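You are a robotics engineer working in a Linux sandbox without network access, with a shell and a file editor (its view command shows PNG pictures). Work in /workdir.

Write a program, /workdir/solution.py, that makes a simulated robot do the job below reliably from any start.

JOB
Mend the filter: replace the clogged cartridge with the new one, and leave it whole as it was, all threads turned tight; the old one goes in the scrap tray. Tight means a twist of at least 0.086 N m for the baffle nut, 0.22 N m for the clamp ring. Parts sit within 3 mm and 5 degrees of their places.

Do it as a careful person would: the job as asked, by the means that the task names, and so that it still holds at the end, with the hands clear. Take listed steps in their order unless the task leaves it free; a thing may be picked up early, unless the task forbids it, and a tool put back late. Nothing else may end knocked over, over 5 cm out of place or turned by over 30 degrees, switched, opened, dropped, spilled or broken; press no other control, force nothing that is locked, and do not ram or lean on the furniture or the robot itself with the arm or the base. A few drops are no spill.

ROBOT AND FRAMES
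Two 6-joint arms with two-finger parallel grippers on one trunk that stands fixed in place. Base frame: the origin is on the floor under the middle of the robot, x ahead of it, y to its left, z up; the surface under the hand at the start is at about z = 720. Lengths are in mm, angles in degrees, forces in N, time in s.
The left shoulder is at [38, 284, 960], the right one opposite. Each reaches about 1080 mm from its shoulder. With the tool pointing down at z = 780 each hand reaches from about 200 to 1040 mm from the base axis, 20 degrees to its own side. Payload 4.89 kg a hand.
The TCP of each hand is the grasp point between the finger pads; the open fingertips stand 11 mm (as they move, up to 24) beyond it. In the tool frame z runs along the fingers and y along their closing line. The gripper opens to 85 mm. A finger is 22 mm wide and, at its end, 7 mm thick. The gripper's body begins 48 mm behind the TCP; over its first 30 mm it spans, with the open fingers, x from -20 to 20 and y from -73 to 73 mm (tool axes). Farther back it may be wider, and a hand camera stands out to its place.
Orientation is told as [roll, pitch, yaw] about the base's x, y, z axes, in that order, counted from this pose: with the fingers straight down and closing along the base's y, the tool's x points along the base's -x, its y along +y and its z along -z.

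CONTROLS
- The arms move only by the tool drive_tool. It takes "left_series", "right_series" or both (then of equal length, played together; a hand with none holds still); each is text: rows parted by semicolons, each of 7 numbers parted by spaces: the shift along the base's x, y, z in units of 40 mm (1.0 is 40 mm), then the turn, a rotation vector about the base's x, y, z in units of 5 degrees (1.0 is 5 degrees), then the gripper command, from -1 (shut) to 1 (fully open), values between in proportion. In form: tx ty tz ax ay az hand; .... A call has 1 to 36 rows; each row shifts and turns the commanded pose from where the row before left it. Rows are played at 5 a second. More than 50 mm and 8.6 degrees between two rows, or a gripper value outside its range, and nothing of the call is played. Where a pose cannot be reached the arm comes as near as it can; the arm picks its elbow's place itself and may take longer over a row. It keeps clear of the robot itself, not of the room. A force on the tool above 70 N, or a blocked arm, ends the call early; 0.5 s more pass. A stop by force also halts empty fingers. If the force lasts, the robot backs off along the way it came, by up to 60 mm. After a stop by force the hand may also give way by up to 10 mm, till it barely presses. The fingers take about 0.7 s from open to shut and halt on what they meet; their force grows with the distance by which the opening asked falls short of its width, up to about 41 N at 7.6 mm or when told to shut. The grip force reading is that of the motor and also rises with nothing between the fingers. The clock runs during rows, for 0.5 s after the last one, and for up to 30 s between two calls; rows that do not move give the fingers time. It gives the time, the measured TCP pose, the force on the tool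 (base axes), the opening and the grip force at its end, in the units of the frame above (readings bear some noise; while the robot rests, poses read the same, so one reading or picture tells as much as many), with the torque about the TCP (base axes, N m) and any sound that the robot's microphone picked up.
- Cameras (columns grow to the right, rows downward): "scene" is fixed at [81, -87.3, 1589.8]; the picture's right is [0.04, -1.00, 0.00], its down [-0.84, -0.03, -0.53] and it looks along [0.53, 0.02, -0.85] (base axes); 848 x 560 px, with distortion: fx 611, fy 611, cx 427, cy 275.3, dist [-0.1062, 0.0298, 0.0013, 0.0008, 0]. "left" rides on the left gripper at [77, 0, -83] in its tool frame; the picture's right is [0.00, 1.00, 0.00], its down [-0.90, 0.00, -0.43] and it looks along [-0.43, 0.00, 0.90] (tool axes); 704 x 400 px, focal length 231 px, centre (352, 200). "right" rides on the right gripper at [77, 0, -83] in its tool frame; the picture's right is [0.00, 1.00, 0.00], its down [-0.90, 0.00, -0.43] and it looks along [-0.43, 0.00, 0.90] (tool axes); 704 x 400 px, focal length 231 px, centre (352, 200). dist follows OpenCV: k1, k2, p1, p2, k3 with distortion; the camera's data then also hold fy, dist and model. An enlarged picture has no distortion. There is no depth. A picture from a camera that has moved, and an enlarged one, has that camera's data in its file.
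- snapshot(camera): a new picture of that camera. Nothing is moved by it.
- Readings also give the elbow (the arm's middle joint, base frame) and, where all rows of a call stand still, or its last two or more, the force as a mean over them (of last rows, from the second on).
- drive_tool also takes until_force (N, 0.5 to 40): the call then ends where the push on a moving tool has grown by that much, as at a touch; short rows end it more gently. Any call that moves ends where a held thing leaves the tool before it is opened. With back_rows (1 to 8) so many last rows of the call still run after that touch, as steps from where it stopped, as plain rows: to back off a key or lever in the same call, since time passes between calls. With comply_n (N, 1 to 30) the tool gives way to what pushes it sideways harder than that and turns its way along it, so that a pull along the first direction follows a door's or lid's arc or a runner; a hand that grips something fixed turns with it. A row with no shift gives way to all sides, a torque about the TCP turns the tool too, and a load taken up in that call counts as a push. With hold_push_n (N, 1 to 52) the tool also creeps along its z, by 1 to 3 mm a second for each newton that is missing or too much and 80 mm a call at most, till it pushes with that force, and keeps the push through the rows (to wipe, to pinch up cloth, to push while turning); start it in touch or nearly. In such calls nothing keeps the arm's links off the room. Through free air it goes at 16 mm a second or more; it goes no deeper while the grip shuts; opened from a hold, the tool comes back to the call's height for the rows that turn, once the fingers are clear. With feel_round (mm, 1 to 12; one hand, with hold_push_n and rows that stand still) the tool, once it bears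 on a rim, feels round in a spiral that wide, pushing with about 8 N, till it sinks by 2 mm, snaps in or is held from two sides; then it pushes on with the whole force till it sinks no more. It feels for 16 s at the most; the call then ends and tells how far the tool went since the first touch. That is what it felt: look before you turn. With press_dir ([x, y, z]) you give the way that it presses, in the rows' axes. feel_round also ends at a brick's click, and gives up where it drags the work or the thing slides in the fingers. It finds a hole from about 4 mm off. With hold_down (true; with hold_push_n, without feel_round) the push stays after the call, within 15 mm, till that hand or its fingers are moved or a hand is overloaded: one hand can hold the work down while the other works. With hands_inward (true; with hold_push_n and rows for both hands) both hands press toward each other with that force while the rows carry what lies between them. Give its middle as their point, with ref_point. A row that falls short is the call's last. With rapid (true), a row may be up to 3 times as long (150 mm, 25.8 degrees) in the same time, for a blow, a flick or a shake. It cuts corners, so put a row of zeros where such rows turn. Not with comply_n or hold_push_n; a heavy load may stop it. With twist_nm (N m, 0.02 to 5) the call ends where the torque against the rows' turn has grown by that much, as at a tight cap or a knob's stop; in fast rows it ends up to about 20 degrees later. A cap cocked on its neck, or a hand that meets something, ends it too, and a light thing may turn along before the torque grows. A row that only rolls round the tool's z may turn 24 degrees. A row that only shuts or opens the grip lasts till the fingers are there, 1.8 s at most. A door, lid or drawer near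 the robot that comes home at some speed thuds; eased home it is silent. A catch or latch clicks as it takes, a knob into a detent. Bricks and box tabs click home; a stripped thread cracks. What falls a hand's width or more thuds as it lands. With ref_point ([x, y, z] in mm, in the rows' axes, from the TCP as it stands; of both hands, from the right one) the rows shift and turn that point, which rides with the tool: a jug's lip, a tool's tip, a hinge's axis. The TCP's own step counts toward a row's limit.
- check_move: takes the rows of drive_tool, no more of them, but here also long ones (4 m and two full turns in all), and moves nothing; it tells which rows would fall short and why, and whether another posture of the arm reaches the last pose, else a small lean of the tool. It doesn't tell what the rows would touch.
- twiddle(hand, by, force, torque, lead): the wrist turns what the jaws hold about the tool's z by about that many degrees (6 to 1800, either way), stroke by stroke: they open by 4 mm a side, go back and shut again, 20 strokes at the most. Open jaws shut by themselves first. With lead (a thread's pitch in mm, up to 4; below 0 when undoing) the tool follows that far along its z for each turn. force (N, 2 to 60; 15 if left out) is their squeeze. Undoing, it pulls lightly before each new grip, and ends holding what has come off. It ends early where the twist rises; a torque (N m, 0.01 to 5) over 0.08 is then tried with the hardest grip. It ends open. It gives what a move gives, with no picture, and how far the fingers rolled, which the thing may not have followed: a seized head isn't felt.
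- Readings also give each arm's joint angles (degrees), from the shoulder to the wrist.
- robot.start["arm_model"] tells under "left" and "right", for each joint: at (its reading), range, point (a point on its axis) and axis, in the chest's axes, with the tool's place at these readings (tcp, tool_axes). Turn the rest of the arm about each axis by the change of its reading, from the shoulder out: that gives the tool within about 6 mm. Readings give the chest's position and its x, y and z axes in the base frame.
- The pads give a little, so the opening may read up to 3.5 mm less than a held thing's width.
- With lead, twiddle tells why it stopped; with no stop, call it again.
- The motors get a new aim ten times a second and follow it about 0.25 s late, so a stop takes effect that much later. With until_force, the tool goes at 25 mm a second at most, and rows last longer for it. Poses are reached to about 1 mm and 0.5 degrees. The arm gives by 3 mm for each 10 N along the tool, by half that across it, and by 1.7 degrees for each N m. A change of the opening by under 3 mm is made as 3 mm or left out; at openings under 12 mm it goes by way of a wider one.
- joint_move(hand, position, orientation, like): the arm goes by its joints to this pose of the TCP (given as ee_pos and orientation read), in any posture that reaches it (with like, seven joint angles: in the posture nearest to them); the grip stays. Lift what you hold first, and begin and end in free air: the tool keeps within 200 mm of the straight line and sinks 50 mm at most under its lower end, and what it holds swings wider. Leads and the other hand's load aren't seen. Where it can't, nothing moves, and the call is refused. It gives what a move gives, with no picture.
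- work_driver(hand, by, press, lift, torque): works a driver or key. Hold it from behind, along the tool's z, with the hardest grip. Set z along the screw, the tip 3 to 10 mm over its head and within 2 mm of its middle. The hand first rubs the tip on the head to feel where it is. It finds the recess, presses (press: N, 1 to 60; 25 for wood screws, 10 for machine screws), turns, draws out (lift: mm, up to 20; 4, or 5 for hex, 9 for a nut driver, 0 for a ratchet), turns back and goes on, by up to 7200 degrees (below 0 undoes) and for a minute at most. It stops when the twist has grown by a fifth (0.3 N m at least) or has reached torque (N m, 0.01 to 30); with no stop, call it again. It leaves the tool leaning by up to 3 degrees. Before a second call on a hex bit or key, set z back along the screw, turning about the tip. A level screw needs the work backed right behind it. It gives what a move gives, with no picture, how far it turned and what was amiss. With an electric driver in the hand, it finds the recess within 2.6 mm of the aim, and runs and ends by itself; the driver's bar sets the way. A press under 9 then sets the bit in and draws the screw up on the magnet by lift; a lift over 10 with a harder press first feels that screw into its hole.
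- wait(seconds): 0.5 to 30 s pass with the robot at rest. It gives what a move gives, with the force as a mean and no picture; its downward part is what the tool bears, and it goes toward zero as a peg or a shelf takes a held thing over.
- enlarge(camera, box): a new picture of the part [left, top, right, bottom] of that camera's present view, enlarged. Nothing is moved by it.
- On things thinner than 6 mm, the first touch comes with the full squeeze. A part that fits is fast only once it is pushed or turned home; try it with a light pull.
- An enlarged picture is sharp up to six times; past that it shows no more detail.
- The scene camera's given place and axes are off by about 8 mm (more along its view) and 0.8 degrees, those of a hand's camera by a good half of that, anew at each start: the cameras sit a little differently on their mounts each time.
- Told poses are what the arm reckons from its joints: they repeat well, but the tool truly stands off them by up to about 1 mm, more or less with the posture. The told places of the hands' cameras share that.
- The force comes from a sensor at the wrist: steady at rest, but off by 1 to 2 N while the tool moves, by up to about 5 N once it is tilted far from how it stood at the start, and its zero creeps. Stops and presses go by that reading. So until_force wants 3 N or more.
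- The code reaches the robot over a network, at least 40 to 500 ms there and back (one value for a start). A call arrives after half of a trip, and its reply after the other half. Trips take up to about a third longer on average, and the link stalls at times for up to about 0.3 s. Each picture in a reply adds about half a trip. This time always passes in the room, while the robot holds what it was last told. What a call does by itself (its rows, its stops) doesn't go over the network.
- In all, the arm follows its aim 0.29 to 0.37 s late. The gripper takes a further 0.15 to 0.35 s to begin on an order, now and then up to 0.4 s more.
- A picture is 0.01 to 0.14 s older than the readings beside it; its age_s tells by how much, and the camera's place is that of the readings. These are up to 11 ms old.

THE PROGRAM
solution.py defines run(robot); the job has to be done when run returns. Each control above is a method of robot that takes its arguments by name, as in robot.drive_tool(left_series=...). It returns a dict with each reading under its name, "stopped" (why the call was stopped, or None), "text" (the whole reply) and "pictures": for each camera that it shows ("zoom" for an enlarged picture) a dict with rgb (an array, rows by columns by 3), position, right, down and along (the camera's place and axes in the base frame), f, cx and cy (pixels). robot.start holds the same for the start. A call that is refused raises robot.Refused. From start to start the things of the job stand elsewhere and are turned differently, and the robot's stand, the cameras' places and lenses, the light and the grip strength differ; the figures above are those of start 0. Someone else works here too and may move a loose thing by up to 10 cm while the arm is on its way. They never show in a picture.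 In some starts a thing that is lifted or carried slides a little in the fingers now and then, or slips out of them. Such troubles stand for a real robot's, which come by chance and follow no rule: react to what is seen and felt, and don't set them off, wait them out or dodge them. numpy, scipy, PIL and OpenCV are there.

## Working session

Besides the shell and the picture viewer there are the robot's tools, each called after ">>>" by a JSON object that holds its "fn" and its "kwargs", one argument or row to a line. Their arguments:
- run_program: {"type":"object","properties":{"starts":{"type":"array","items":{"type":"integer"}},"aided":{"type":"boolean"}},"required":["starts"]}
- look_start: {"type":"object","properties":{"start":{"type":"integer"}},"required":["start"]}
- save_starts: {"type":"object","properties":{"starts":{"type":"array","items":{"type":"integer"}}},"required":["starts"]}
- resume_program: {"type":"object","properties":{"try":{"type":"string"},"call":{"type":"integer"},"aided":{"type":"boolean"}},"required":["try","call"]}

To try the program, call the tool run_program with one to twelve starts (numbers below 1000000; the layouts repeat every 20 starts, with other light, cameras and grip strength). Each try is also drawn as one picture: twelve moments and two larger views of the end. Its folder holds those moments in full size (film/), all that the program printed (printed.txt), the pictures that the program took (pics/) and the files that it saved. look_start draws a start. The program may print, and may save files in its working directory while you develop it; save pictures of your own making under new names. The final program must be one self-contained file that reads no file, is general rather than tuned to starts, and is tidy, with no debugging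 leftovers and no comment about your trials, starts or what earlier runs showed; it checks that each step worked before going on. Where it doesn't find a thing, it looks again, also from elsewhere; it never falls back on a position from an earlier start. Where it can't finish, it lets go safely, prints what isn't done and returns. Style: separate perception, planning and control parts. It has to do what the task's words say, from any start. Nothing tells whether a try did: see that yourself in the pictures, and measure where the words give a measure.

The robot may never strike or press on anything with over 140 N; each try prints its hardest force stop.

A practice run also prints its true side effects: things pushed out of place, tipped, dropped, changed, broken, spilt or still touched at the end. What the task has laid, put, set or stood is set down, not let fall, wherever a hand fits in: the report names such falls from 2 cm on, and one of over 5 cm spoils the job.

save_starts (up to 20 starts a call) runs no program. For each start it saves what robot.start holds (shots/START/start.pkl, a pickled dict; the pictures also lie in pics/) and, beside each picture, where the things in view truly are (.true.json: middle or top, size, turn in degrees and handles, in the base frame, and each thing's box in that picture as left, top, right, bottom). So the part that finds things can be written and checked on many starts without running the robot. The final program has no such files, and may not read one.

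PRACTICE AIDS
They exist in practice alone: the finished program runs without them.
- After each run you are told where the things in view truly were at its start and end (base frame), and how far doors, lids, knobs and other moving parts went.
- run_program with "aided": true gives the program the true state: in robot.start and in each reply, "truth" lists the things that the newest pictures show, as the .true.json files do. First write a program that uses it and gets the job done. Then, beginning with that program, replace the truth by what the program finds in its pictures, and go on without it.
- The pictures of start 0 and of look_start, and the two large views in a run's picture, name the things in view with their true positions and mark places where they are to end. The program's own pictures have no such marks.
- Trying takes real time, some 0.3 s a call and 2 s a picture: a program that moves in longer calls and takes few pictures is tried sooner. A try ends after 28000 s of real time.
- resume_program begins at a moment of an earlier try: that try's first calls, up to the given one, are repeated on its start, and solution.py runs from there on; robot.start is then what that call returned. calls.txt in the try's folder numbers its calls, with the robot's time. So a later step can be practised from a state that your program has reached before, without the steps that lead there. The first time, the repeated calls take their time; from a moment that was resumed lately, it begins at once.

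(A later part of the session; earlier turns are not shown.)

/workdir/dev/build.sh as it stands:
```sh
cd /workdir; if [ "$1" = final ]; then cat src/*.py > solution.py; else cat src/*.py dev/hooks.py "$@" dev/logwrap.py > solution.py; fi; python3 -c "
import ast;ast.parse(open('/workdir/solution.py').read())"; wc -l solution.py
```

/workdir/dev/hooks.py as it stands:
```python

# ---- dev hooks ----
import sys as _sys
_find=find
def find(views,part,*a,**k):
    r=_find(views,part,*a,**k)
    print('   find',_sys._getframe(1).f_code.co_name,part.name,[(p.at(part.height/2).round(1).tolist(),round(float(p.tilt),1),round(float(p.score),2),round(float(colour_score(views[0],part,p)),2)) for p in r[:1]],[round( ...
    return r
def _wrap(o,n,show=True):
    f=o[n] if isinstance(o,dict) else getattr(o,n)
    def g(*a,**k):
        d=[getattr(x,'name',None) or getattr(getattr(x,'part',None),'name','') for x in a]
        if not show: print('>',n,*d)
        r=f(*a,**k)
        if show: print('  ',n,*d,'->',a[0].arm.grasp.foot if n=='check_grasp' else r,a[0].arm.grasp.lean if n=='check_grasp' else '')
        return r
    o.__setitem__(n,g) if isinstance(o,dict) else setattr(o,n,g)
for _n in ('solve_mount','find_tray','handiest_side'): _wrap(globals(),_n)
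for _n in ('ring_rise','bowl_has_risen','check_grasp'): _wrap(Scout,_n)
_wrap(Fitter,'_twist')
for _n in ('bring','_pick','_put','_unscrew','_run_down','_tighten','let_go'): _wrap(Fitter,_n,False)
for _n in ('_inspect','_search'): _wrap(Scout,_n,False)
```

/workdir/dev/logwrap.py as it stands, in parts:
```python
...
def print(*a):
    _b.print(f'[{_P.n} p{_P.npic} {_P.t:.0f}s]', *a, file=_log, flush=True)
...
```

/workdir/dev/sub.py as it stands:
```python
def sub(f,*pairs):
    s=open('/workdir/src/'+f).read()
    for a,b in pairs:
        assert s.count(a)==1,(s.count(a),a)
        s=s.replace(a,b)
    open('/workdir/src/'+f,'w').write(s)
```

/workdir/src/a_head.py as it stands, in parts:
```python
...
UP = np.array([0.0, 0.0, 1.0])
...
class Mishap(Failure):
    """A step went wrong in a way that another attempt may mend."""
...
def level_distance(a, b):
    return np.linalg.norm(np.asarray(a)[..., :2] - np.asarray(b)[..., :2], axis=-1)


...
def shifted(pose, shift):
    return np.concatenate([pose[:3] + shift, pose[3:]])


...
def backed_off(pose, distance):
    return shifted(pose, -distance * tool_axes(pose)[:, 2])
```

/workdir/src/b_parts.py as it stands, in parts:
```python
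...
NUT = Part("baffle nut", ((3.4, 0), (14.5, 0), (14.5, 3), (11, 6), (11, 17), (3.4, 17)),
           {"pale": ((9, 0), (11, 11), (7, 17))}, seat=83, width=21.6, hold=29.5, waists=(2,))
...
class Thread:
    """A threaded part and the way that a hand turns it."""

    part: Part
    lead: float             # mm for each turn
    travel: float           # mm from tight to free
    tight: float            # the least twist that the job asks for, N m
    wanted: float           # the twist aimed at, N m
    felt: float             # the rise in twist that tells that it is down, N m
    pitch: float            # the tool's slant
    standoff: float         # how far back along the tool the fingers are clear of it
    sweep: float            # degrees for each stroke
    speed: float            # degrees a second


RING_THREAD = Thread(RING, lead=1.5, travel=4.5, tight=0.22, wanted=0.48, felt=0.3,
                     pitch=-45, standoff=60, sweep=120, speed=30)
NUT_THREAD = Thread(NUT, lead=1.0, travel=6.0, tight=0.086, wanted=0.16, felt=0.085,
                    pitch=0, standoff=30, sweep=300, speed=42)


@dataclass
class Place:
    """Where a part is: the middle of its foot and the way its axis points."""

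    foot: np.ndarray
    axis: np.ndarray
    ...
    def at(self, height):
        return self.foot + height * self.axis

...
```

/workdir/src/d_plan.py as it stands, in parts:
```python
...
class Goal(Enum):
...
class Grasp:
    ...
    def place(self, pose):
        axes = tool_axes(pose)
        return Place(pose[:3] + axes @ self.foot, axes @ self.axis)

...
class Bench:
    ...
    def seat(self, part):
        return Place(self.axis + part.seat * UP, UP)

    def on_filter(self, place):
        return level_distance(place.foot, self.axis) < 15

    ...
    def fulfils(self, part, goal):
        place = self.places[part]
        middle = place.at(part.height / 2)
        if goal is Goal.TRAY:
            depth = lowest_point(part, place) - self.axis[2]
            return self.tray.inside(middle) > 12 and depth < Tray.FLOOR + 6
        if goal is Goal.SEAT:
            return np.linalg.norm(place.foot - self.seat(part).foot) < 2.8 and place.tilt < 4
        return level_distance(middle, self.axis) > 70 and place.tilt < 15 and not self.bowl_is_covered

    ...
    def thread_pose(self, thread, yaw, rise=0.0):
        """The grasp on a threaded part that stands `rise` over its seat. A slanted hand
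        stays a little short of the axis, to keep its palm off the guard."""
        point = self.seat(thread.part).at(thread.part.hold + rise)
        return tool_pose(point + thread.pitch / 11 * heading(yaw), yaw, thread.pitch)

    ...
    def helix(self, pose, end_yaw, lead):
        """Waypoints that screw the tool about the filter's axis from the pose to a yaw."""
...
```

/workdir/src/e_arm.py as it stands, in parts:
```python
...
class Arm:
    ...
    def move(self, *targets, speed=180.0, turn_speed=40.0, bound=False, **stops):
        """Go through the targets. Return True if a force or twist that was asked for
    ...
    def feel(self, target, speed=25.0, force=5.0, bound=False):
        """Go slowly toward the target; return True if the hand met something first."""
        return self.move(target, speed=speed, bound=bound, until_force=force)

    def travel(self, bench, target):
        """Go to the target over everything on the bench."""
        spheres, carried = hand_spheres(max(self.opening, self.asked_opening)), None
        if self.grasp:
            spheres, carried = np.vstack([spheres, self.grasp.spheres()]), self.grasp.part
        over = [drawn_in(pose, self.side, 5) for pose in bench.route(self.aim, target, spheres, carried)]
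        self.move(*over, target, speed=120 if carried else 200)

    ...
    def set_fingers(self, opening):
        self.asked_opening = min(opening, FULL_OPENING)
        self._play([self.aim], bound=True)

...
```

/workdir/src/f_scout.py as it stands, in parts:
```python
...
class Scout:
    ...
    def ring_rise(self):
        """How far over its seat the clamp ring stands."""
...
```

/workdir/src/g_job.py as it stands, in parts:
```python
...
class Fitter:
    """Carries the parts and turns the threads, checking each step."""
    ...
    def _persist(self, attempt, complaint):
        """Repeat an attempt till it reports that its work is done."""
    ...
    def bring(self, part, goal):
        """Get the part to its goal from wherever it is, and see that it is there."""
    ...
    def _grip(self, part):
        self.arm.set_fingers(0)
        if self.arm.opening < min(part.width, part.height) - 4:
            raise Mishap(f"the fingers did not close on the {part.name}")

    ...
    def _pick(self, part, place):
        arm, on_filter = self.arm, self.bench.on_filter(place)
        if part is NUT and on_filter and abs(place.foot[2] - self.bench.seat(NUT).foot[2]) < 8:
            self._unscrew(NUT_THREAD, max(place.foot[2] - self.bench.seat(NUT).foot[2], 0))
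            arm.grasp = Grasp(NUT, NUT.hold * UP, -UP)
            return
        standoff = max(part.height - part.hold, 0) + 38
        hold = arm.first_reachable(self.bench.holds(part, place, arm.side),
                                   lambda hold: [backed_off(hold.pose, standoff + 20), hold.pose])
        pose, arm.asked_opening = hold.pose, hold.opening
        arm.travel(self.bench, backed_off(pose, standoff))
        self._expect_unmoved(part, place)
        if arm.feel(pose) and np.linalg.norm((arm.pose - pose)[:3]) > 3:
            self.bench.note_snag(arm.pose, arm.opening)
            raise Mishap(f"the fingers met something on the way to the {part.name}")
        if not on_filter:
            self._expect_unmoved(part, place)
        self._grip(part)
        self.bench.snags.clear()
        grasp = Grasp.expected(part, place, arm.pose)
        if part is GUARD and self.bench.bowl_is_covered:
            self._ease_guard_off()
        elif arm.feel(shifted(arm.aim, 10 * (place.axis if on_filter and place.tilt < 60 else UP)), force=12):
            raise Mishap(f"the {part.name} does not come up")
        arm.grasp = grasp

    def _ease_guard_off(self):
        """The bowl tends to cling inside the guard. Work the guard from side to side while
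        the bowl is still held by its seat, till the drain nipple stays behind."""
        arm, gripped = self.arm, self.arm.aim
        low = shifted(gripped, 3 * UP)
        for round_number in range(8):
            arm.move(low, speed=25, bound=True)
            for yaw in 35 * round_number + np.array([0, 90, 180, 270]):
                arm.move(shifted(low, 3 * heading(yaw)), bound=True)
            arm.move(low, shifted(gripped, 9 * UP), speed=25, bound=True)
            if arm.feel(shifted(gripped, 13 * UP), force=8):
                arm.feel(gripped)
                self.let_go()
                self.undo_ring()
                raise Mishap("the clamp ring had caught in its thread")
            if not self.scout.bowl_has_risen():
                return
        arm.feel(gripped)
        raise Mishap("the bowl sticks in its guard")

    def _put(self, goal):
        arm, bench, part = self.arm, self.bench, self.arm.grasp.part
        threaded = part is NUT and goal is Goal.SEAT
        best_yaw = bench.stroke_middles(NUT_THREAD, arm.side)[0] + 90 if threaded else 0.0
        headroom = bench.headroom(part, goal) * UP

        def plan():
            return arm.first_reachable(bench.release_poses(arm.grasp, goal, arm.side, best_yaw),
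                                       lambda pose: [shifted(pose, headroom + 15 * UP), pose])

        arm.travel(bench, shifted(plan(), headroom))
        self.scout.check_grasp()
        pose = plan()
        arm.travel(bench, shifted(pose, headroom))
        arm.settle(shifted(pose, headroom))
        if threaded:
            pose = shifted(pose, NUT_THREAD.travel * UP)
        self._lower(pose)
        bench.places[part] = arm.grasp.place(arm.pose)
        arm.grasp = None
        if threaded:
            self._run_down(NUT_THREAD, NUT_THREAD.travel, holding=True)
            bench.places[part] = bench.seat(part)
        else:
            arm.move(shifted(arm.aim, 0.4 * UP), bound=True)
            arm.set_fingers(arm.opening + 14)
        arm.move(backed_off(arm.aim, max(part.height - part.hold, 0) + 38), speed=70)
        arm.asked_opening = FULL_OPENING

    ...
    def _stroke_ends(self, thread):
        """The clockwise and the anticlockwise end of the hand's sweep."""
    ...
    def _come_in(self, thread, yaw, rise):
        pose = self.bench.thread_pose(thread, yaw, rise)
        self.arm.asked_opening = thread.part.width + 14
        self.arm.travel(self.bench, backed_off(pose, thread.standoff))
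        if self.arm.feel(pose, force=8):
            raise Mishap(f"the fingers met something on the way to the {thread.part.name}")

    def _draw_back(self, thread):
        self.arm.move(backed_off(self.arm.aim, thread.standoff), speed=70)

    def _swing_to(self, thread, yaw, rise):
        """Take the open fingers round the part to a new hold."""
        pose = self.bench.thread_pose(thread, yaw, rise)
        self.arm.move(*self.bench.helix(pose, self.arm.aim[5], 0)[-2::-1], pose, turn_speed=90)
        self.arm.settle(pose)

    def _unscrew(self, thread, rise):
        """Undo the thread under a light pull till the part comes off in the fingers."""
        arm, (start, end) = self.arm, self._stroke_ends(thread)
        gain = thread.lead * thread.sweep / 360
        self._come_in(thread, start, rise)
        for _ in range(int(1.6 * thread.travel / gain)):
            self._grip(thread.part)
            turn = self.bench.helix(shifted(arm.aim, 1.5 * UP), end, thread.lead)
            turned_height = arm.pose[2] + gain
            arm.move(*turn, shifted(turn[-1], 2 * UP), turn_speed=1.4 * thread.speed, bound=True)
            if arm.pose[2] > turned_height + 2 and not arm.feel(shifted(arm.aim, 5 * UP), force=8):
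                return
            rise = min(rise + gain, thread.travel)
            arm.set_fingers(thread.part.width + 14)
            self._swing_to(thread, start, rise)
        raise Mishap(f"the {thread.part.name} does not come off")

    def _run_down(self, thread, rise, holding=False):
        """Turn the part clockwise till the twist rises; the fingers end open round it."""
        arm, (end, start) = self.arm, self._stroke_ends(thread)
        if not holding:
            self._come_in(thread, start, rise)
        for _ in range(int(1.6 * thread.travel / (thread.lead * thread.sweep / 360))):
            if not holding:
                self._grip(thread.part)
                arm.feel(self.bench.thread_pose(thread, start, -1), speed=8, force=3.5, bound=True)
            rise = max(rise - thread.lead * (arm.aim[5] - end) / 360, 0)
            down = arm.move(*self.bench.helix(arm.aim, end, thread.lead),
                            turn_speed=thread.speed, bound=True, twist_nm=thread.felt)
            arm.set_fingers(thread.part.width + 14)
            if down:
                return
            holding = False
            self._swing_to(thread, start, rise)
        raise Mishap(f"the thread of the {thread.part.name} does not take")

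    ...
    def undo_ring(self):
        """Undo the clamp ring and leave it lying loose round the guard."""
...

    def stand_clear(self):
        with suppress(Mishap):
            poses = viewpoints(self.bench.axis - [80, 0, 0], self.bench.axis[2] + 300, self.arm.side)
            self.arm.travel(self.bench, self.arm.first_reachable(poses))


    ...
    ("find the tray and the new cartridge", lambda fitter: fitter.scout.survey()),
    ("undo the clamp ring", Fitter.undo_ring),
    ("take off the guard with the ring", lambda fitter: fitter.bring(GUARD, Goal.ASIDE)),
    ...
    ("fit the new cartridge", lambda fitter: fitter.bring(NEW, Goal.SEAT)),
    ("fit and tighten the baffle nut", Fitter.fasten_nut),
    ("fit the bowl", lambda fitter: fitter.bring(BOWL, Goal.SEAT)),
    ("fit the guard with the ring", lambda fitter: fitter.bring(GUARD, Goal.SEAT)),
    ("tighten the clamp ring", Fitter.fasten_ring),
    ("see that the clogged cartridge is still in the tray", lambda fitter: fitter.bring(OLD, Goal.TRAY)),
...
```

```bash
cd /workdir && grep -h "glance baffle nut" runs/02[38]_*/log.txt | grep -oE "8[01][0-9]\.[0-9]\]" | tr -d ']' | sort -n | sed -n '1,3p;$p' | tr '\n' ' '; echo; for d in runs/02[38]_*; do grep "ring_rise  ->" $d/log.txt | tail -1 | awk '{printf "%.1f ", $NF}'; done; python3 - <<'E'
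exec(open('dev/sub.py').read())
s=open('src/g_job.py').read()
a=s.index('    def _run_down('); b=s.index('    def stand_clear(')
s=s[:a]+'''    def _stroke_down(self, thread, end, felt):
        """Turn the gripped part clockwise and open the fingers. Return whether the stroke
        was cut short by a rise in twist."""
        stopped = self.arm.move(*self.bench.helix(self.arm.aim, end, thread.lead),
                                turn_speed=thread.speed, bound=True, twist_nm=felt)
        self.arm.set_fingers(thread.opening)
        return stopped

    def _twist(self):
        """The torque on the hand about the filter's axis, N m."""
        lever = (self.arm.pose[:3] - self.bench.axis) / 1000
        return (self.arm.torque + np.cross(lever, self.arm.force))[2]

    def _tighten(self, thread):
        """Turn the part on in small steps. Return whether it bore enough twist, as told by
        how far the reading falls when the fingers open."""
        arm, twists = self.arm, [self._twist()]
        self._grip(thread.part)
        while len(twists) < 22 and np.mean(twists[-2:]) - twists[0] < thread.wanted:
            arm.move(*self.bench.helix(arm.aim, arm.aim[5] - 3, thread.lead), bound=True)
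            twists.append(self._twist())
        arm.set_fingers(thread.opening)
        twist = np.mean(twists[-2:]) - self._twist()
        print(f"The {thread.part.name} took a twist of {twist:.2f} N m.")
        return twist >= 1.4 * thread.tight

    def _screw_down(self, thread, rise):
        """Turn the part clockwise till it is tight. The torque reading drifts as the hand
        sweeps, so each stop is put to the proof, and a false one raises the mark."""
        arm, (end, start) = self.arm, self._stroke_ends(thread)
        felt = thread.felt
        self._come_in(thread, start, rise)
        for _ in range(2 * thread.strokes):
            self._grip(thread.part)
            arm.feel(self.bench.thread_pose(thread, start, -1), speed=8, force=3.5, bound=True)
            stopped = self._stroke_down(thread, end, felt)
            rise = max(rise - thread.lead * (start - arm.aim[5]) / 360, 0)
            if stopped:
                self._swing_to(thread, (start + end) / 2 + 25, rise)
                if self._tighten(thread):
                    self._draw_back(thread)
                    return
                felt = min(felt + thread.felt / 4, 2 * thread.felt)
            self._swing_to(thread, start, rise)
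        raise Mishap(f"the thread of the {thread.part.name} does not take")

    def _rise(self, thread):
        """See how far over its seat the part stands on its thread."""
        if thread.part is NUT:
            self.bring(NUT, Goal.SEAT)
            return np.clip(self.bench.rise(NUT), 0, thread.travel)
        pose = self.bench.thread_pose(thread, np.mean(self._stroke_ends(thread)))
        self.arm.travel(self.bench, backed_off(pose, thread.standoff))
        return np.clip(self.scout.ring_rise(), 0, thread.travel)

    def undo(self, thread):
        """Undo the part and leave it lying loose on its thread."""
        arm = self.arm

        def attempt():
            self._unscrew(thread, self._rise(thread))
            arm.feel(shifted(arm.aim, -11 * UP), speed=10, force=4, bound=True)
            arm.set_fingers(thread.opening)
            self._draw_back(thread)
            return self._rise(thread) > thread.travel / 2

        self._persist(attempt, f"the {thread.part.name} is not undone")

    def fasten(self, thread):
        """Screw the part tight; if it binds short of its seat, undo it and start afresh."""
        def attempt():
            self._screw_down(thread, self._rise(thread))
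            if self._rise(thread) < 0.4 * thread.travel:
                return True
            self.undo(thread)
            return False

        self._persist(attempt, f"the {thread.part.name} is not tight")

'''+s[b:]
open('src/g_job.py','w').write(s)
sub('g_job.py',('''        gain = thread.lead * thread.sweep / 360
        self._come_in(thread, start, rise)
        for _ in range(int(1.6 * thread.travel / gain)):''','''        self._come_in(thread, start, rise)
        for _ in range(2 * thread.strokes):'''),
('arm.pose[2] + gain','arm.pose[2] + thread.gain'),('rise + gain,','rise + thread.gain,'),
('''            arm.set_fingers(thread.part.width + 14)
''','''            arm.set_fingers(thread.opening)
'''),
('asked_opening = thread.part.width + 14','asked_opening = thread.opening'),
('''            self._run_down(NUT_THREAD, NUT_THREAD.travel, holding=True)
            bench.places[part] = bench.seat(part)
''','''            self._stroke_down(NUT_THREAD, self._stroke_ends(NUT_THREAD)[0], NUT_THREAD.wanted)
            bench.places[NUT] = Place(bench.seat(NUT).at(NUT_THREAD.travel), UP)
'''),
('''        if part is NUT and on_filter and abs(place.foot[2] - self.bench.seat(NUT).foot[2]) < 8:
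            self._unscrew(NUT_THREAD, max(place.foot[2] - self.bench.seat(NUT).foot[2], 0))''',
'''        if part is NUT and on_filter and abs(self.bench.rise(NUT)) < NUT_THREAD.travel + 2:
            self._unscrew(NUT_THREAD, max(self.bench.rise(NUT), 0))'''),
('Fitter.undo_ring','lambda fitter: fitter.undo(RING_THREAD)'),
('self.undo_ring()','self.undo(RING_THREAD)'),
('''    ("fit and tighten the baffle nut", Fitter.fasten_nut),
''','''    ("fit and tighten the baffle nut", lambda fitter: fitter.fasten(NUT_THREAD)),
'''),
('Fitter.fasten_ring','lambda fitter: fitter.fasten(RING_THREAD)'))
sub('b_parts.py',('''    speed: float            # degrees a second
''','''    speed: float            # degrees a second

    @property
    def gain(self):
        return self.lead * self.sweep / 360

    @property
    def strokes(self):
        return round(self.travel / self.gain)

    @property
    def opening(self):
        return self.part.width + 14
'''))
sub('d_plan.py',('''    def on_filter(self''','''    def rise(self, part):
        return self.places[part].foot[2] - self.seat(part).foot[2]

    def on_filter(self'''),
('''            return np.linalg.norm(place.foot - self.seat(part).foot) < 2.8 and place.tilt < 4
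''','''            highest = 2.5 + (NUT_THREAD.travel if part is NUT else 0)
            centred_well = level_distance(place.foot, self.axis) < 2.5 and place.tilt < 4
            return centred_well and -2.5 < self.rise(part) < highest
'''))
E
sed -i "s/'_run_down'/'_screw_down'/" dev/hooks.py; sh dev/build.sh
```

```text
810.8 811.3 811.4 816.9 
-0.7 -0.0 0.1 3.8 4.6 -0.5 0.2 -0.4 -0.6 -0.5 0.0 -0.8 1726 solution.py
```

>>> {"fn": "run_program", "kwargs": {
  "starts": [103,104,109,70,111,112,113,114],
  "aided": true
}}

```text
start 103: the program ran to its end; ended at 1050 s after 593 calls; force stops 0; side effects: none; picture: runs/029_start103/film.png
truly, at the start (base frame, mm): new cartridge middle [689.0, -159.0, 736.0], turned -70.0 degrees; filter bowl middle [583.0, -18.0, 804.0], turned -135.0 degrees; bowl guard middle [583.0, -18.0, 802.0], turned -135.0 degrees; clamp ring middle [583.0, -18.0, 766.0], turned -135.0 degrees; clogged cartridge middle [583.0, -18.0, 787.0], turned -135.0 degrees; scrap tray top [707.0, 63.0, 724.0], turned -135.0 degrees; panel switch middle [727.0, 284.0, 733.0], turned -140.0 degrees; dimmer knob middle [747.0, 174.0, 728.0], turned -135.0 degrees; driver box middle [796.0, 350.0, 735.0], turned -131.0 degrees; air filter leaflet middle [870.0, -184.0, 853.0], turned -131.0 degrees; opal cover middle [818.0, 278.0, 727.0], turned -132.0 degrees; scrap tray middle [707.0, 63.0, 732.0], turned -135.0 degrees; opal cover middle [859.0, 237.0, 727.0], turned -137.0 degrees; dimmer module middle [808.0, 108.0, 740.0], turned -129.0 degrees; light bar middle [900.0, 196.0, 731.0], turned -137.0 degrees
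truly, at the end (base frame, mm): new cartridge middle [583.0, -18.0, 787.0], turned -69.0 degrees; filter bowl middle [584.0, -17.0, 804.0], turned -136.0 degrees; bowl guard middle [584.0, -17.0, 802.0], turned -135.0 degrees; clamp ring middle [583.0, -18.0, 766.0], turned -156.0 degrees; clogged cartridge middle [706.0, 62.0, 740.0], turned -135.0 degrees; scrap tray top [707.0, 64.0, 724.0], turned -135.0 degrees; scrap tray middle [707.0, 64.0, 732.0], turned -135.0 degrees; dimmer knob middle [747.0, 174.0, 728.0], turned -135.0 degrees; dimmer module middle [808.0, 108.0, 740.0], turned -129.0 degrees

start 104: the program ran to its end; ended at 1000 s after 521 calls; force stops 0; side effects: none; picture: runs/029_start104/film.png
truly, at the start (base frame, mm): new cartridge middle [624.0, -96.0, 736.0], turned 156.0 degrees; filter bowl middle [583.0, -18.0, 804.0], turned -135.0 degrees; bowl guard middle [583.0, -18.0, 802.0], turned -135.0 degrees; baffle nut middle [583.0, -18.0, 812.0], turned -135.0 degrees; clamp ring middle [583.0, -18.0, 766.0], turned -135.0 degrees; clogged cartridge middle [583.0, -18.0, 787.0], turned -135.0 degrees; scrap tray top [707.0, 64.0, 724.0], turned -135.0 degrees; panel switch middle [727.0, 284.0, 733.0], turned -140.0 degrees; dimmer knob middle [747.0, 175.0, 728.0], turned -135.0 degrees; scrap tray middle [707.0, 64.0, 732.0], turned -135.0 degrees; air filter leaflet middle [818.0, -175.0, 853.0], turned -123.0 degrees; dimmer module middle [808.0, 108.0, 740.0], turned -129.0 degrees; opal cover middle [818.0, 278.0, 727.0], turned -132.0 degrees; driver box middle [795.0, 350.0, 735.0], turned -131.0 degrees; opal cover middle [859.0, 237.0, 727.0], turned -137.0 degrees; light bar middle [900.0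, 196.0, 731.0], turned -137.0 degrees
truly, at the end (base frame, mm): new cartridge middle [584.0, -18.0, 787.0], turned 157.0 degrees; filter bowl middle [584.0, -18.0, 804.0], turned -136.0 degrees; bowl guard middle [584.0, -17.0, 802.0], turned -134.0 degrees; clamp ring middle [583.0, -18.0, 766.0], turned -33.0 degrees; clogged cartridge middle [706.0, 63.0, 740.0], turned -135.0 degrees; scrap tray top [707.0, 64.0, 724.0], turned -135.0 degrees; scrap tray middle [707.0, 64.0, 732.0], turned -135.0 degrees; air filter leaflet middle [818.0, -175.0, 853.0], turned -123.0 degrees; dimmer knob middle [747.0, 175.0, 728.0], turned -135.0 degrees; dimmer module middle [808.0, 108.0, 740.0], turned -129.0 degrees

start 109: the program ran to its end; ended at 967 s after 525 calls; force stops 0; side effects: none; picture: runs/029_start109/film.png
truly, at the start (base frame, mm): new cartridge middle [681.0, -26.0, 736.0], turned 16.0 degrees; filter bowl middle [583.0, -18.0, 804.0], turned -135.0 degrees; bowl guard middle [583.0, -18.0, 802.0], turned -135.0 degrees; baffle nut middle [583.0, -18.0, 812.0], turned -135.0 degrees; clamp ring middle [583.0, -18.0, 766.0], turned -135.0 degrees; clogged cartridge middle [583.0, -18.0, 787.0], turned -135.0 degrees; scrap tray top [707.0, 63.0, 724.0], turned -135.0 degrees; air filter leaflet middle [788.0, -118.0, 853.0], turned -137.0 degrees; panel switch middle [727.0, 284.0, 733.0], turned -140.0 degrees; dimmer knob middle [747.0, 174.0, 728.0], turned -135.0 degrees; driver box middle [796.0, 350.0, 735.0], turned -131.0 degrees; opal cover middle [818.0, 278.0, 727.0], turned -132.0 degrees; scrap tray middle [707.0, 63.0, 732.0], turned -135.0 degrees; dimmer module middle [808.0, 108.0, 740.0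], turned -129.0 degrees
truly, at the end (base frame, mm): new cartridge middle [584.0, -18.0, 787.0], turned 16.0 degrees; filter bowl middle [584.0, -18.0, 804.0], turned -136.0 degrees; bowl guard middle [584.0, -18.0, 802.0], turned -135.0 degrees; baffle nut middle [583.0, -18.0, 812.0], turned 27.0 degrees; clamp ring middle [583.0, -18.0, 766.0], turned -155.0 degrees; clogged cartridge middle [706.0, 63.0, 740.0], turned -135.0 degrees; scrap tray top [707.0, 63.0, 724.0], turned -135.0 degrees; scrap tray middle [707.0, 63.0, 732.0], turned -135.0 degrees; air filter leaflet middle [788.0, -118.0, 853.0], turned -137.0 degrees; dimmer knob middle [747.0, 174.0, 728.0], turned -135.0 degrees; dimmer module middle [808.0, 108.0, 740.0], turned -129.0 degrees

start 70: the program ran to its end; ended at 964 s after 512 calls; force stops 0; side effects: none; picture: runs/029_start70/film.png
truly, at the start (base frame, mm): new cartridge middle [639.0, -129.0, 736.0], turned -155.0 degrees; filter bowl middle [625.0, 0.0, 804.0], turned -90.0 degrees; bowl guard middle [625.0, 0.0, 802.0], turned -90.0 degrees; clamp ring middle [625.0, 0.0, 766.0], turned -90.0 degrees; clogged cartridge middle [625.0, 0.0, 787.0], turned -90.0 degrees; scrap tray top [655.0, 145.0, 724.0], turned -90.0 degrees; dimmer module middle [695.0, 248.0, 740.0], turned -84.0 degrees; dimmer knob middle [605.0, 252.0, 728.0], turned -90.0 degrees; opal cover middle [640.0, 375.0, 727.0], turned -92.0 degrees; opal cover middle [582.0, 375.0, 727.0], turned -87.0 degrees; light bar middle [698.0, 375.0, 731.0], turned -92.0 degrees; panel switch middle [513.0, 315.0, 733.0], turned -95.0 degrees; scrap tray middle [655.0, 145.0, 732.0], turned -90.0 degrees; light bar middle [750.0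, 375.0, 731.0], turned -88.0 degrees; driver box middle [515.0, 410.0, 735.0], turned -86.0 degrees; air filter leaflet middle [876.0, 40.0, 853.0], turned -89.0 degrees
truly, at the end (base frame, mm): new cartridge middle [625.0, 0.0, 787.0], turned -155.0 degrees; filter bowl middle [625.0, 0.0, 804.0], turned -90.0 degrees; bowl guard middle [625.0, 0.0, 802.0], turned -90.0 degrees; baffle nut middle [625.0, 0.0, 812.0], turned 71.0 degrees; clamp ring middle [625.0, 0.0, 766.0], turned -109.0 degrees; clogged cartridge middle [654.0, 144.0, 740.0], turned -89.0 degrees; scrap tray top [655.0, 145.0, 724.0], turned -90.0 degrees; scrap tray middle [655.0, 145.0, 732.0], turned -90.0 degrees; dimmer knob middle [605.0, 252.0, 728.0], turned -90.0 degrees; air filter leaflet middle [876.0, 40.0, 853.0], turned -89.0 degrees; dimmer module middle [695.0, 248.0, 740.0], turned -84.0 degrees; panel switch middle [513.0, 315.0, 733.0], turned -95.0 degrees

start 111: the program ran to its end; ended at 929 s after 503 calls; force stops 0; side effects: none; picture: runs/029_start111/film.png
truly, at the start (base frame, mm): new cartridge middle [603.0, 25.0, 736.0], turned -42.0 degrees; filter bowl middle [583.0, -89.0, 804.0], turned -135.0 degrees; bowl guard middle [583.0, -89.0, 802.0], turned -135.0 degrees; clamp ring middle [583.0, -89.0, 766.0], turned -135.0 degrees; clogged cartridge middle [583.0, -89.0, 787.0], turned -135.0 degrees; scrap tray top [707.0, -7.0, 724.0], turned -135.0 degrees; air filter leaflet middle [786.0, -229.0, 853.0], turned -133.0 degrees; panel switch middle [727.0, 213.0, 733.0], turned -140.0 degrees; dimmer knob middle [747.0, 104.0, 728.0], turned -135.0 degrees; driver box middle [796.0, 279.0, 735.0], turned -131.0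 degrees; opal cover middle [818.0, 207.0, 727.0], turned -132.0 degrees; opal cover middle [859.0, 166.0, 727.0], turned -137.0 degrees; scrap tray middle [707.0, -7.0, 732.0], turned -135.0 degrees; dimmer module middle [808.0, 37.0, 740.0], turned -129.0 degrees; light bar middle [900.0, 125.0, 731.0], turned -137.0 degrees
truly, at the end (base frame, mm): new cartridge middle [584.0, -89.0, 787.0], turned -43.0 degrees; filter bowl middle [584.0, -89.0, 804.0], turned -137.0 degrees; bowl guard middle [583.0, -88.0, 802.0], turned -135.0 degrees; clamp ring middle [583.0, -89.0, 766.0], turned -150.0 degrees; clogged cartridge middle [708.0, -7.0, 740.0], turned -135.0 degrees; scrap tray top [707.0, -7.0, 724.0], turned -135.0 degrees; scrap tray middle [707.0, -7.0, 732.0], turned -135.0 degrees; air filter leaflet middle [786.0, -229.0, 853.0], turned -133.0 degrees; dimmer knob middle [747.0, 104.0, 728.0], turned -135.0 degrees; dimmer module middle [808.0, 37.0, 740.0], turned -129.0 degrees

start 112: the program ran to its end; ended at 959 s after 504 calls; force stops 0; side effects: none; picture: runs/029_start112/film.png
truly, at the start (base frame, mm): new cartridge middle [709.0, 14.0, 736.0], turned 164.0 degrees; filter bowl middle [625.0, 0.0, 804.0], turned -90.0 degrees; bowl guard middle [625.0, 0.0, 802.0], turned -90.0 degrees; baffle nut middle [625.0, 0.0, 812.0], turned -90.0 degrees; clamp ring middle [625.0, 0.0, 766.0], turned -90.0 degrees; clogged cartridge middle [625.0, 0.0, 787.0], turned -90.0 degrees; scrap tray top [655.0, 145.0, 724.0], turned -90.0 degrees; dimmer knob middle [605.0, 252.0, 728.0], turned -90.0 degrees; panel switch middle [513.0, 315.0, 733.0], turned -95.0 degrees; dimmer module middle [695.0, 248.0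, 740.0], turned -84.0 degrees; scrap tray middle [655.0, 145.0, 732.0], turned -90.0 degrees; opal cover middle [582.0, 375.0, 727.0], turned -87.0 degrees; opal cover middle [640.0, 375.0, 727.0], turned -92.0 degrees; driver box middle [515.0, 410.0, 735.0], turned -86.0 degrees; light bar middle [698.0, 375.0, 731.0], turned -92.0 degrees; light bar middle [750.0, 375.0, 731.0], turned -88.0 degrees
truly, at the end (base frame, mm): new cartridge middle [625.0, 0.0, 787.0], turned 164.0 degrees; filter bowl middle [625.0, 0.0, 804.0], turned -90.0 degrees; bowl guard middle [625.0, 0.0, 802.0], turned -90.0 degrees; baffle nut middle [625.0, 0.0, 812.0], turned 72.0 degrees; clamp ring middle [625.0, 0.0, 766.0], turned -113.0 degrees; clogged cartridge middle [654.0, 144.0, 740.0], turned -90.0 degrees; scrap tray top [655.0, 145.0, 724.0], turned -90.0 degrees; scrap tray middle [655.0, 145.0, 732.0], turned -90.0 degrees; dimmer knob middle [605.0, 252.0, 728.0], turned -90.0 degrees; dimmer module middle [695.0, 248.0, 740.0], turned -84.0 degrees; panel switch middle [513.0, 315.0, 733.0], turned -95.0 degrees

start 113: the program ran to its end; ended at 1122 s after 512 calls; force stops 0; side effects: none; picture: runs/029_start113/film.png
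truly, at the start (base frame, mm): new cartridge middle [551.0, -8.0, 736.0], turned -83.0 degrees; filter bowl middle [583.0, -89.0, 804.0], turned -135.0 degrees; bowl guard middle [583.0, -89.0, 802.0], turned -135.0 degrees; clamp ring middle [583.0, -89.0, 766.0], turned -135.0 degrees; clogged cartridge middle [583.0, -89.0, 787.0], turned -135.0 degrees; scrap tray top [707.0, -7.0, 724.0], turned -135.0 degrees; air filter leaflet middle [873.0, -192.0, 853.0], turned -139.0 degrees; panel switch middle [727.0, 213.0, 733.0], turned -140.0 degrees; driver box middle [796.0, 279.0, 735.0], turned -131.0 degrees; dimmer knob middle [747.0, 104.0, 728.0], turned -135.0 degrees
truly, at the end (base frame, mm): new cartridge middle [584.0, -88.0, 787.0], turned -82.0 degrees; filter bowl middle [583.0, -88.0, 804.0], turned -136.0 degrees; bowl guard middle [584.0, -89.0, 802.0], turned -135.0 degrees; clamp ring middle [583.0, -89.0, 766.0], turned -33.0 degrees; clogged cartridge middle [708.0, -8.0, 740.0], turned -135.0 degrees; scrap tray top [707.0, -7.0, 724.0], turned -135.0 degrees; scrap tray middle [707.0, -7.0, 732.0], turned -135.0 degrees; dimmer knob middle [747.0, 104.0, 728.0], turned -135.0 degrees; air filter leaflet middle [873.0, -192.0, 853.0], turned -139.0 degrees; dimmer module middle [808.0, 37.0, 740.0], turned -129.0 degrees

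start 114: the program ran to its end; ended at 1094 s after 506 calls; force stops 0; side effects: none; picture: runs/029_start114/film.png
truly, at the start (base frame, mm): new cartridge middle [629.0, -119.0, 736.0], turned -66.0 degrees; filter bowl middle [725.0, 0.0, 804.0], turned -90.0 degrees; bowl guard middle [725.0, 0.0, 802.0], turned -90.0 degrees; clamp ring middle [725.0, 0.0, 766.0], turned -90.0 degrees; clogged cartridge middle [725.0, 0.0, 787.0], turned -90.0 degrees; scrap tray top [755.0, 145.0, 724.0], turned -90.0 degrees; panel switch middle [613.0, 315.0, 733.0], turned -95.0 degrees; dimmer knob middle [705.0, 252.0, 728.0], turned -90.0 degrees; scrap tray middle [755.0, 145.0, 732.0], turned -90.0 degrees; driver box middle [615.0, 410.0, 735.0], turned -86.0 degrees; opal cover middle [682.0, 375.0, 727.0], turned -87.0 degrees; dimmer module middle [795.0, 248.0, 740.0], turned -84.0 degrees; opal cover middle [740.0, 375.0, 727.0], turned -92.0 degrees
truly, at the end (base frame, mm): new cartridge middle [725.0, 0.0, 787.0], turned -71.0 degrees; filter bowl middle [725.0, 0.0, 804.0], turned -90.0 degrees; bowl guard middle [725.0, 0.0, 802.0], turned -90.0 degrees; clamp ring middle [725.0, 0.0, 766.0], turned -107.0 degrees; clogged cartridge middle [755.0, 145.0, 740.0], turned -90.0 degrees; scrap tray top [755.0, 145.0, 724.0], turned -90.0 degrees; scrap tray middle [755.0, 145.0, 732.0], turned -90.0 degrees; dimmer knob middle [705.0, 252.0, 728.0], turned -90.0 degrees; dimmer module middle [795.0, 248.0, 740.0], turned -84.0 degrees; panel switch middle [613.0, 315.0, 733.0], turned -95.0 degrees
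```

```bash
cd /workdir && cat > dev/s.sh <<'E'
cd /workdir; for d in runs/$1_start*; do f=$d/log.txt; [ -f $f ] || f=$d/printed.txt; echo "${d#runs/}: $(grep -E "Trying|Stopped|took a|_search|again|Error|mended|SLIP" $f | sed 's/^\[[0-9]* p[0-9]* [0-9]*s\] //; s/The [a-z]* \(.*\) took a twist of \(.*\) N m\./\1 \2/; s/Trying again: //; s/The filter is mended./OK/; s/stopped in row.*hand): //; s/; the commanded.*//; s/\. Not done.*//' | cut -c1-70 | tr '\n' '|' | cut -c1-${2:-420})"; done
E
sh dev/s.sh 029
```

```text
029_start103: the baffle nut is no longer where it was|> _search  baffle nut |nut 0.17|ring 0.02|ring -0.01|ring 0.07|ring 0.07|ring 0.69|OK|
029_start104: nut 0.19|ring 0.04|ring 0.56|OK|
029_start109: nut 0.17|ring 0.03|ring 0.63|OK|
029_start111: nut 0.21|ring 0.46|OK|
029_start112: nut 0.16|ring 0.82|OK|
029_start113: nut 0.17|ring 0.51|OK|
029_start114: nut 0.15|ring 0.49|OK|
029_start70: nut 0.18|ring 0.57|OK|
```

```bash
cd /workdir && cat > dev/t_moved.py <<'E'
import glob,re,numpy as np,sys
for d in sorted(glob.glob(f'/workdir/runs/{sys.argv[1]}_start*')):
    try: log=[(int(m[1]),m[2]) for m in re.finditer(r'\[(\d+) p\d+ \d+s\] > ((?:bring|_pick|_put|_unscrew|_screw|_run|let_go).*)',open(d+'/log.txt').read())]
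    except FileNotFoundError: continue
    last={};hand=None;done=set();still={}
    for l in open(d+'/trace.txt'):
        n=int(l.split()[0]);m=re.search(r'\[\[([^\]]*)\], \[',l)
        if m and 'drive' in l: hand=np.array(eval(m[1]));grip=float(re.search(r'([\d.-]+)\] \[',l)[1])
        for k,c,t in re.findall(r'(new|filter|bowl|baffle|clogged) (\[[^\]]*\]) y\S+ t(\d+)',l):
            c=np.array(eval(c))
            if k in last:
                dd=np.linalg.norm(c-last[k])
                if dd>8 and abs(c[2]-last[k][2])<2 and c[2]<762 and still.get(k,0)>8 and k not in done and int(t)<3:
                    done.add(k);print(d[-12:],n,k,last[k],'->',c,'hand',(hand-last[k]).round(0),[x[1].strip() for x in log if x[0]<n][-1:])
                still[k]=still.get(k,0)+1 if dd<2 else 0
            last[k]=c
E
python3 dev/t_moved.py "02[0-9]"; awk 'length>100' src/*.py | wc -l; awk 'length>110' src/*.py | wc -l
```

```text
/023_start23 257 new [ 689 -159  736] -> [ 712 -117  736] hand [ 1. -0. 54.] ['_pick  new cartridge']
/024_start42 295 filter [ 626 -109  760] -> [ 601 -109  761] hand [137.   0.  12.] ['_put  ASIDE']
028_start102 254 new [818 -86 736] -> [ 884 -102  736] hand [ 0.  2. 54.] ['_pick  new cartridge']
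028_start105 278 baffle [595 132 728] -> [613 150 729] hand [-0. -1. 59.] ['_pick  baffle nut']
028_start108 289 baffle [432 -18 728] -> [423  24 729] hand [ 0.  0. 60.] ['_pick  baffle nut']
028_start110 282 baffle [526 110 728] -> [529 138 729] hand [ 0.  1. 59.] ['_pick  baffle nut']
029_start103 272 baffle [ 583 -169  729] -> [ 553 -212  728] hand [ 1.  1. 73.] ['_pick  baffle nut']
25
2
```

```bash
cd /workdir && awk 'length>100 {print FILENAME":"FNR": "$0}' src/*.py; python3 -m pyflakes --version; cat src/*.py > /tmp/all.py; python3 - <<'E'
import re,ast,collections
s=open('/tmp/all.py').read(); c=collections.Counter(re.findall(r'[A-Za-z_]\w*',s))
for n in ast.walk(ast.parse(s)):
    name=getattr(n,'name',None) or (n.id if isinstance(n,ast.Name) and isinstance(n.ctx,ast.Store) else None) or (n.arg if isinstance(n,ast.arg) else None)
    if name and c[name]==1: print('unused',name)
E
```

```text
src/c_see.py:111:     values = least_squares(misfit, np.append(np.mean(points, axis=0), np.zeros(6)), loss="soft_l1").x
src/c_see.py:232:         gaps = np.concatenate([np.sum((outline(camera, part, moved(values))[0] - edges) * pull, axis=1)
src/c_see.py:277:         scores[(np.linalg.norm(middles - middles[best], axis=1) < 5) & (axes @ axes[best] > 0.9)] = 0
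src/c_see.py:317:     yellow = ndimage.binary_fill_holes(view.lookup(view.colours["yellow"], view.camera.project(grid)))
src/d_plan.py:37:     return 3 * max(40 - spare_reach(np.array([pose[:3], back[:3]]), side, tool_axes(pose)[:, 2]).min(), 0)
src/d_plan.py:122:         return np.clip(self.lean - (0 if self.can_stand else np.copysign(93, self.lean)), *PITCH_RANGE)
src/d_plan.py:185:         return level_distance(middle, self.axis) > 70 and place.tilt < 15 and not self.bowl_is_covered
src/d_plan.py:197:         columns = [(self.grid + heights[..., None] * UP)[::2, ::2][~self.bare[::2, ::2]], *self.snags]
src/d_plan.py:205:                             for radius, bottom, top in drums for z in (bottom, (bottom + top) / 2, top)]
src/d_plan.py:224:             clearance = np.min(np.hypot(level, np.maximum(over, 0)) - spheres[:, 3], initial=clearance)
src/d_plan.py:276:             feet = disc_points(self.seat(part).foot, 7, 2.0)[:, None] + np.arange(-2, 76, 2)[:, None] * UP
src/d_plan.py:321:                     enumerate(part.waists), range(-180, 180, 30) if inverted else along, (-45, 0, 45, 52)):
src/d_plan.py:330:                     yield Hold(pose_at(part.height / 2, yaw, 0, back), part.height, part.height + gap, cost + 70)
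src/d_plan.py:398:                           + Rotation.from_euler("z", turn, degrees=True).apply(pose[:3] - self.axis),
src/e_arm.py:94:         over = [drawn_in(pose, self.side, 5) for pose in bench.route(self.aim, target, spheres, carried)]
src/e_arm.py:129:         self.in_tool = replace(camera, eye=(camera.eye - arm.pose[:3]) @ axes, axes=camera.axes @ axes)
src/e_arm.py:150:         return self._take(camera.project(point), self.size[1] / (2 * radius * camera.pixels_per_mm(point)))
src/e_arm.py:153:         return self.look_at(place.at(0.55 * part.height), np.hypot(part.radius, part.height / 2) + slack)
src/f_scout.py:24:     yield from leads([View(picture, Camera.told(picture), white_of(picture)) for picture in pictures])
src/f_scout.py:112:         for shift in ((-130, 0), (60, 0), (-60, -170), (-60, 170), (-260, 0), (120, -150), (120, 150)):
src/f_scout.py:122:             bench.ports |= view.lookup(view.colours["brass"], view.camera.project(bench.grid + PORT_HEIGHT * UP))
src/f_scout.py:202:             guesses = centred(part, expected.at(part.height / 2) + slides, turns.apply(expected.axis))
src/g_job.py:97:         elif arm.feel(shifted(arm.aim, 10 * (place.axis if on_filter and place.tilt < 60 else UP)), force=12):
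src/g_job.py:287:             poses = viewpoints(self.bench.axis - [80, 0, 0], self.bench.axis[2] + 300, self.arm.side)
src/g_job.py:303:     ("see that the clogged cartridge is still in the tray", lambda fitter: fitter.bring(OLD, Goal.TRAY)),
unused numpy
python3.13: No module named pyflakes
```

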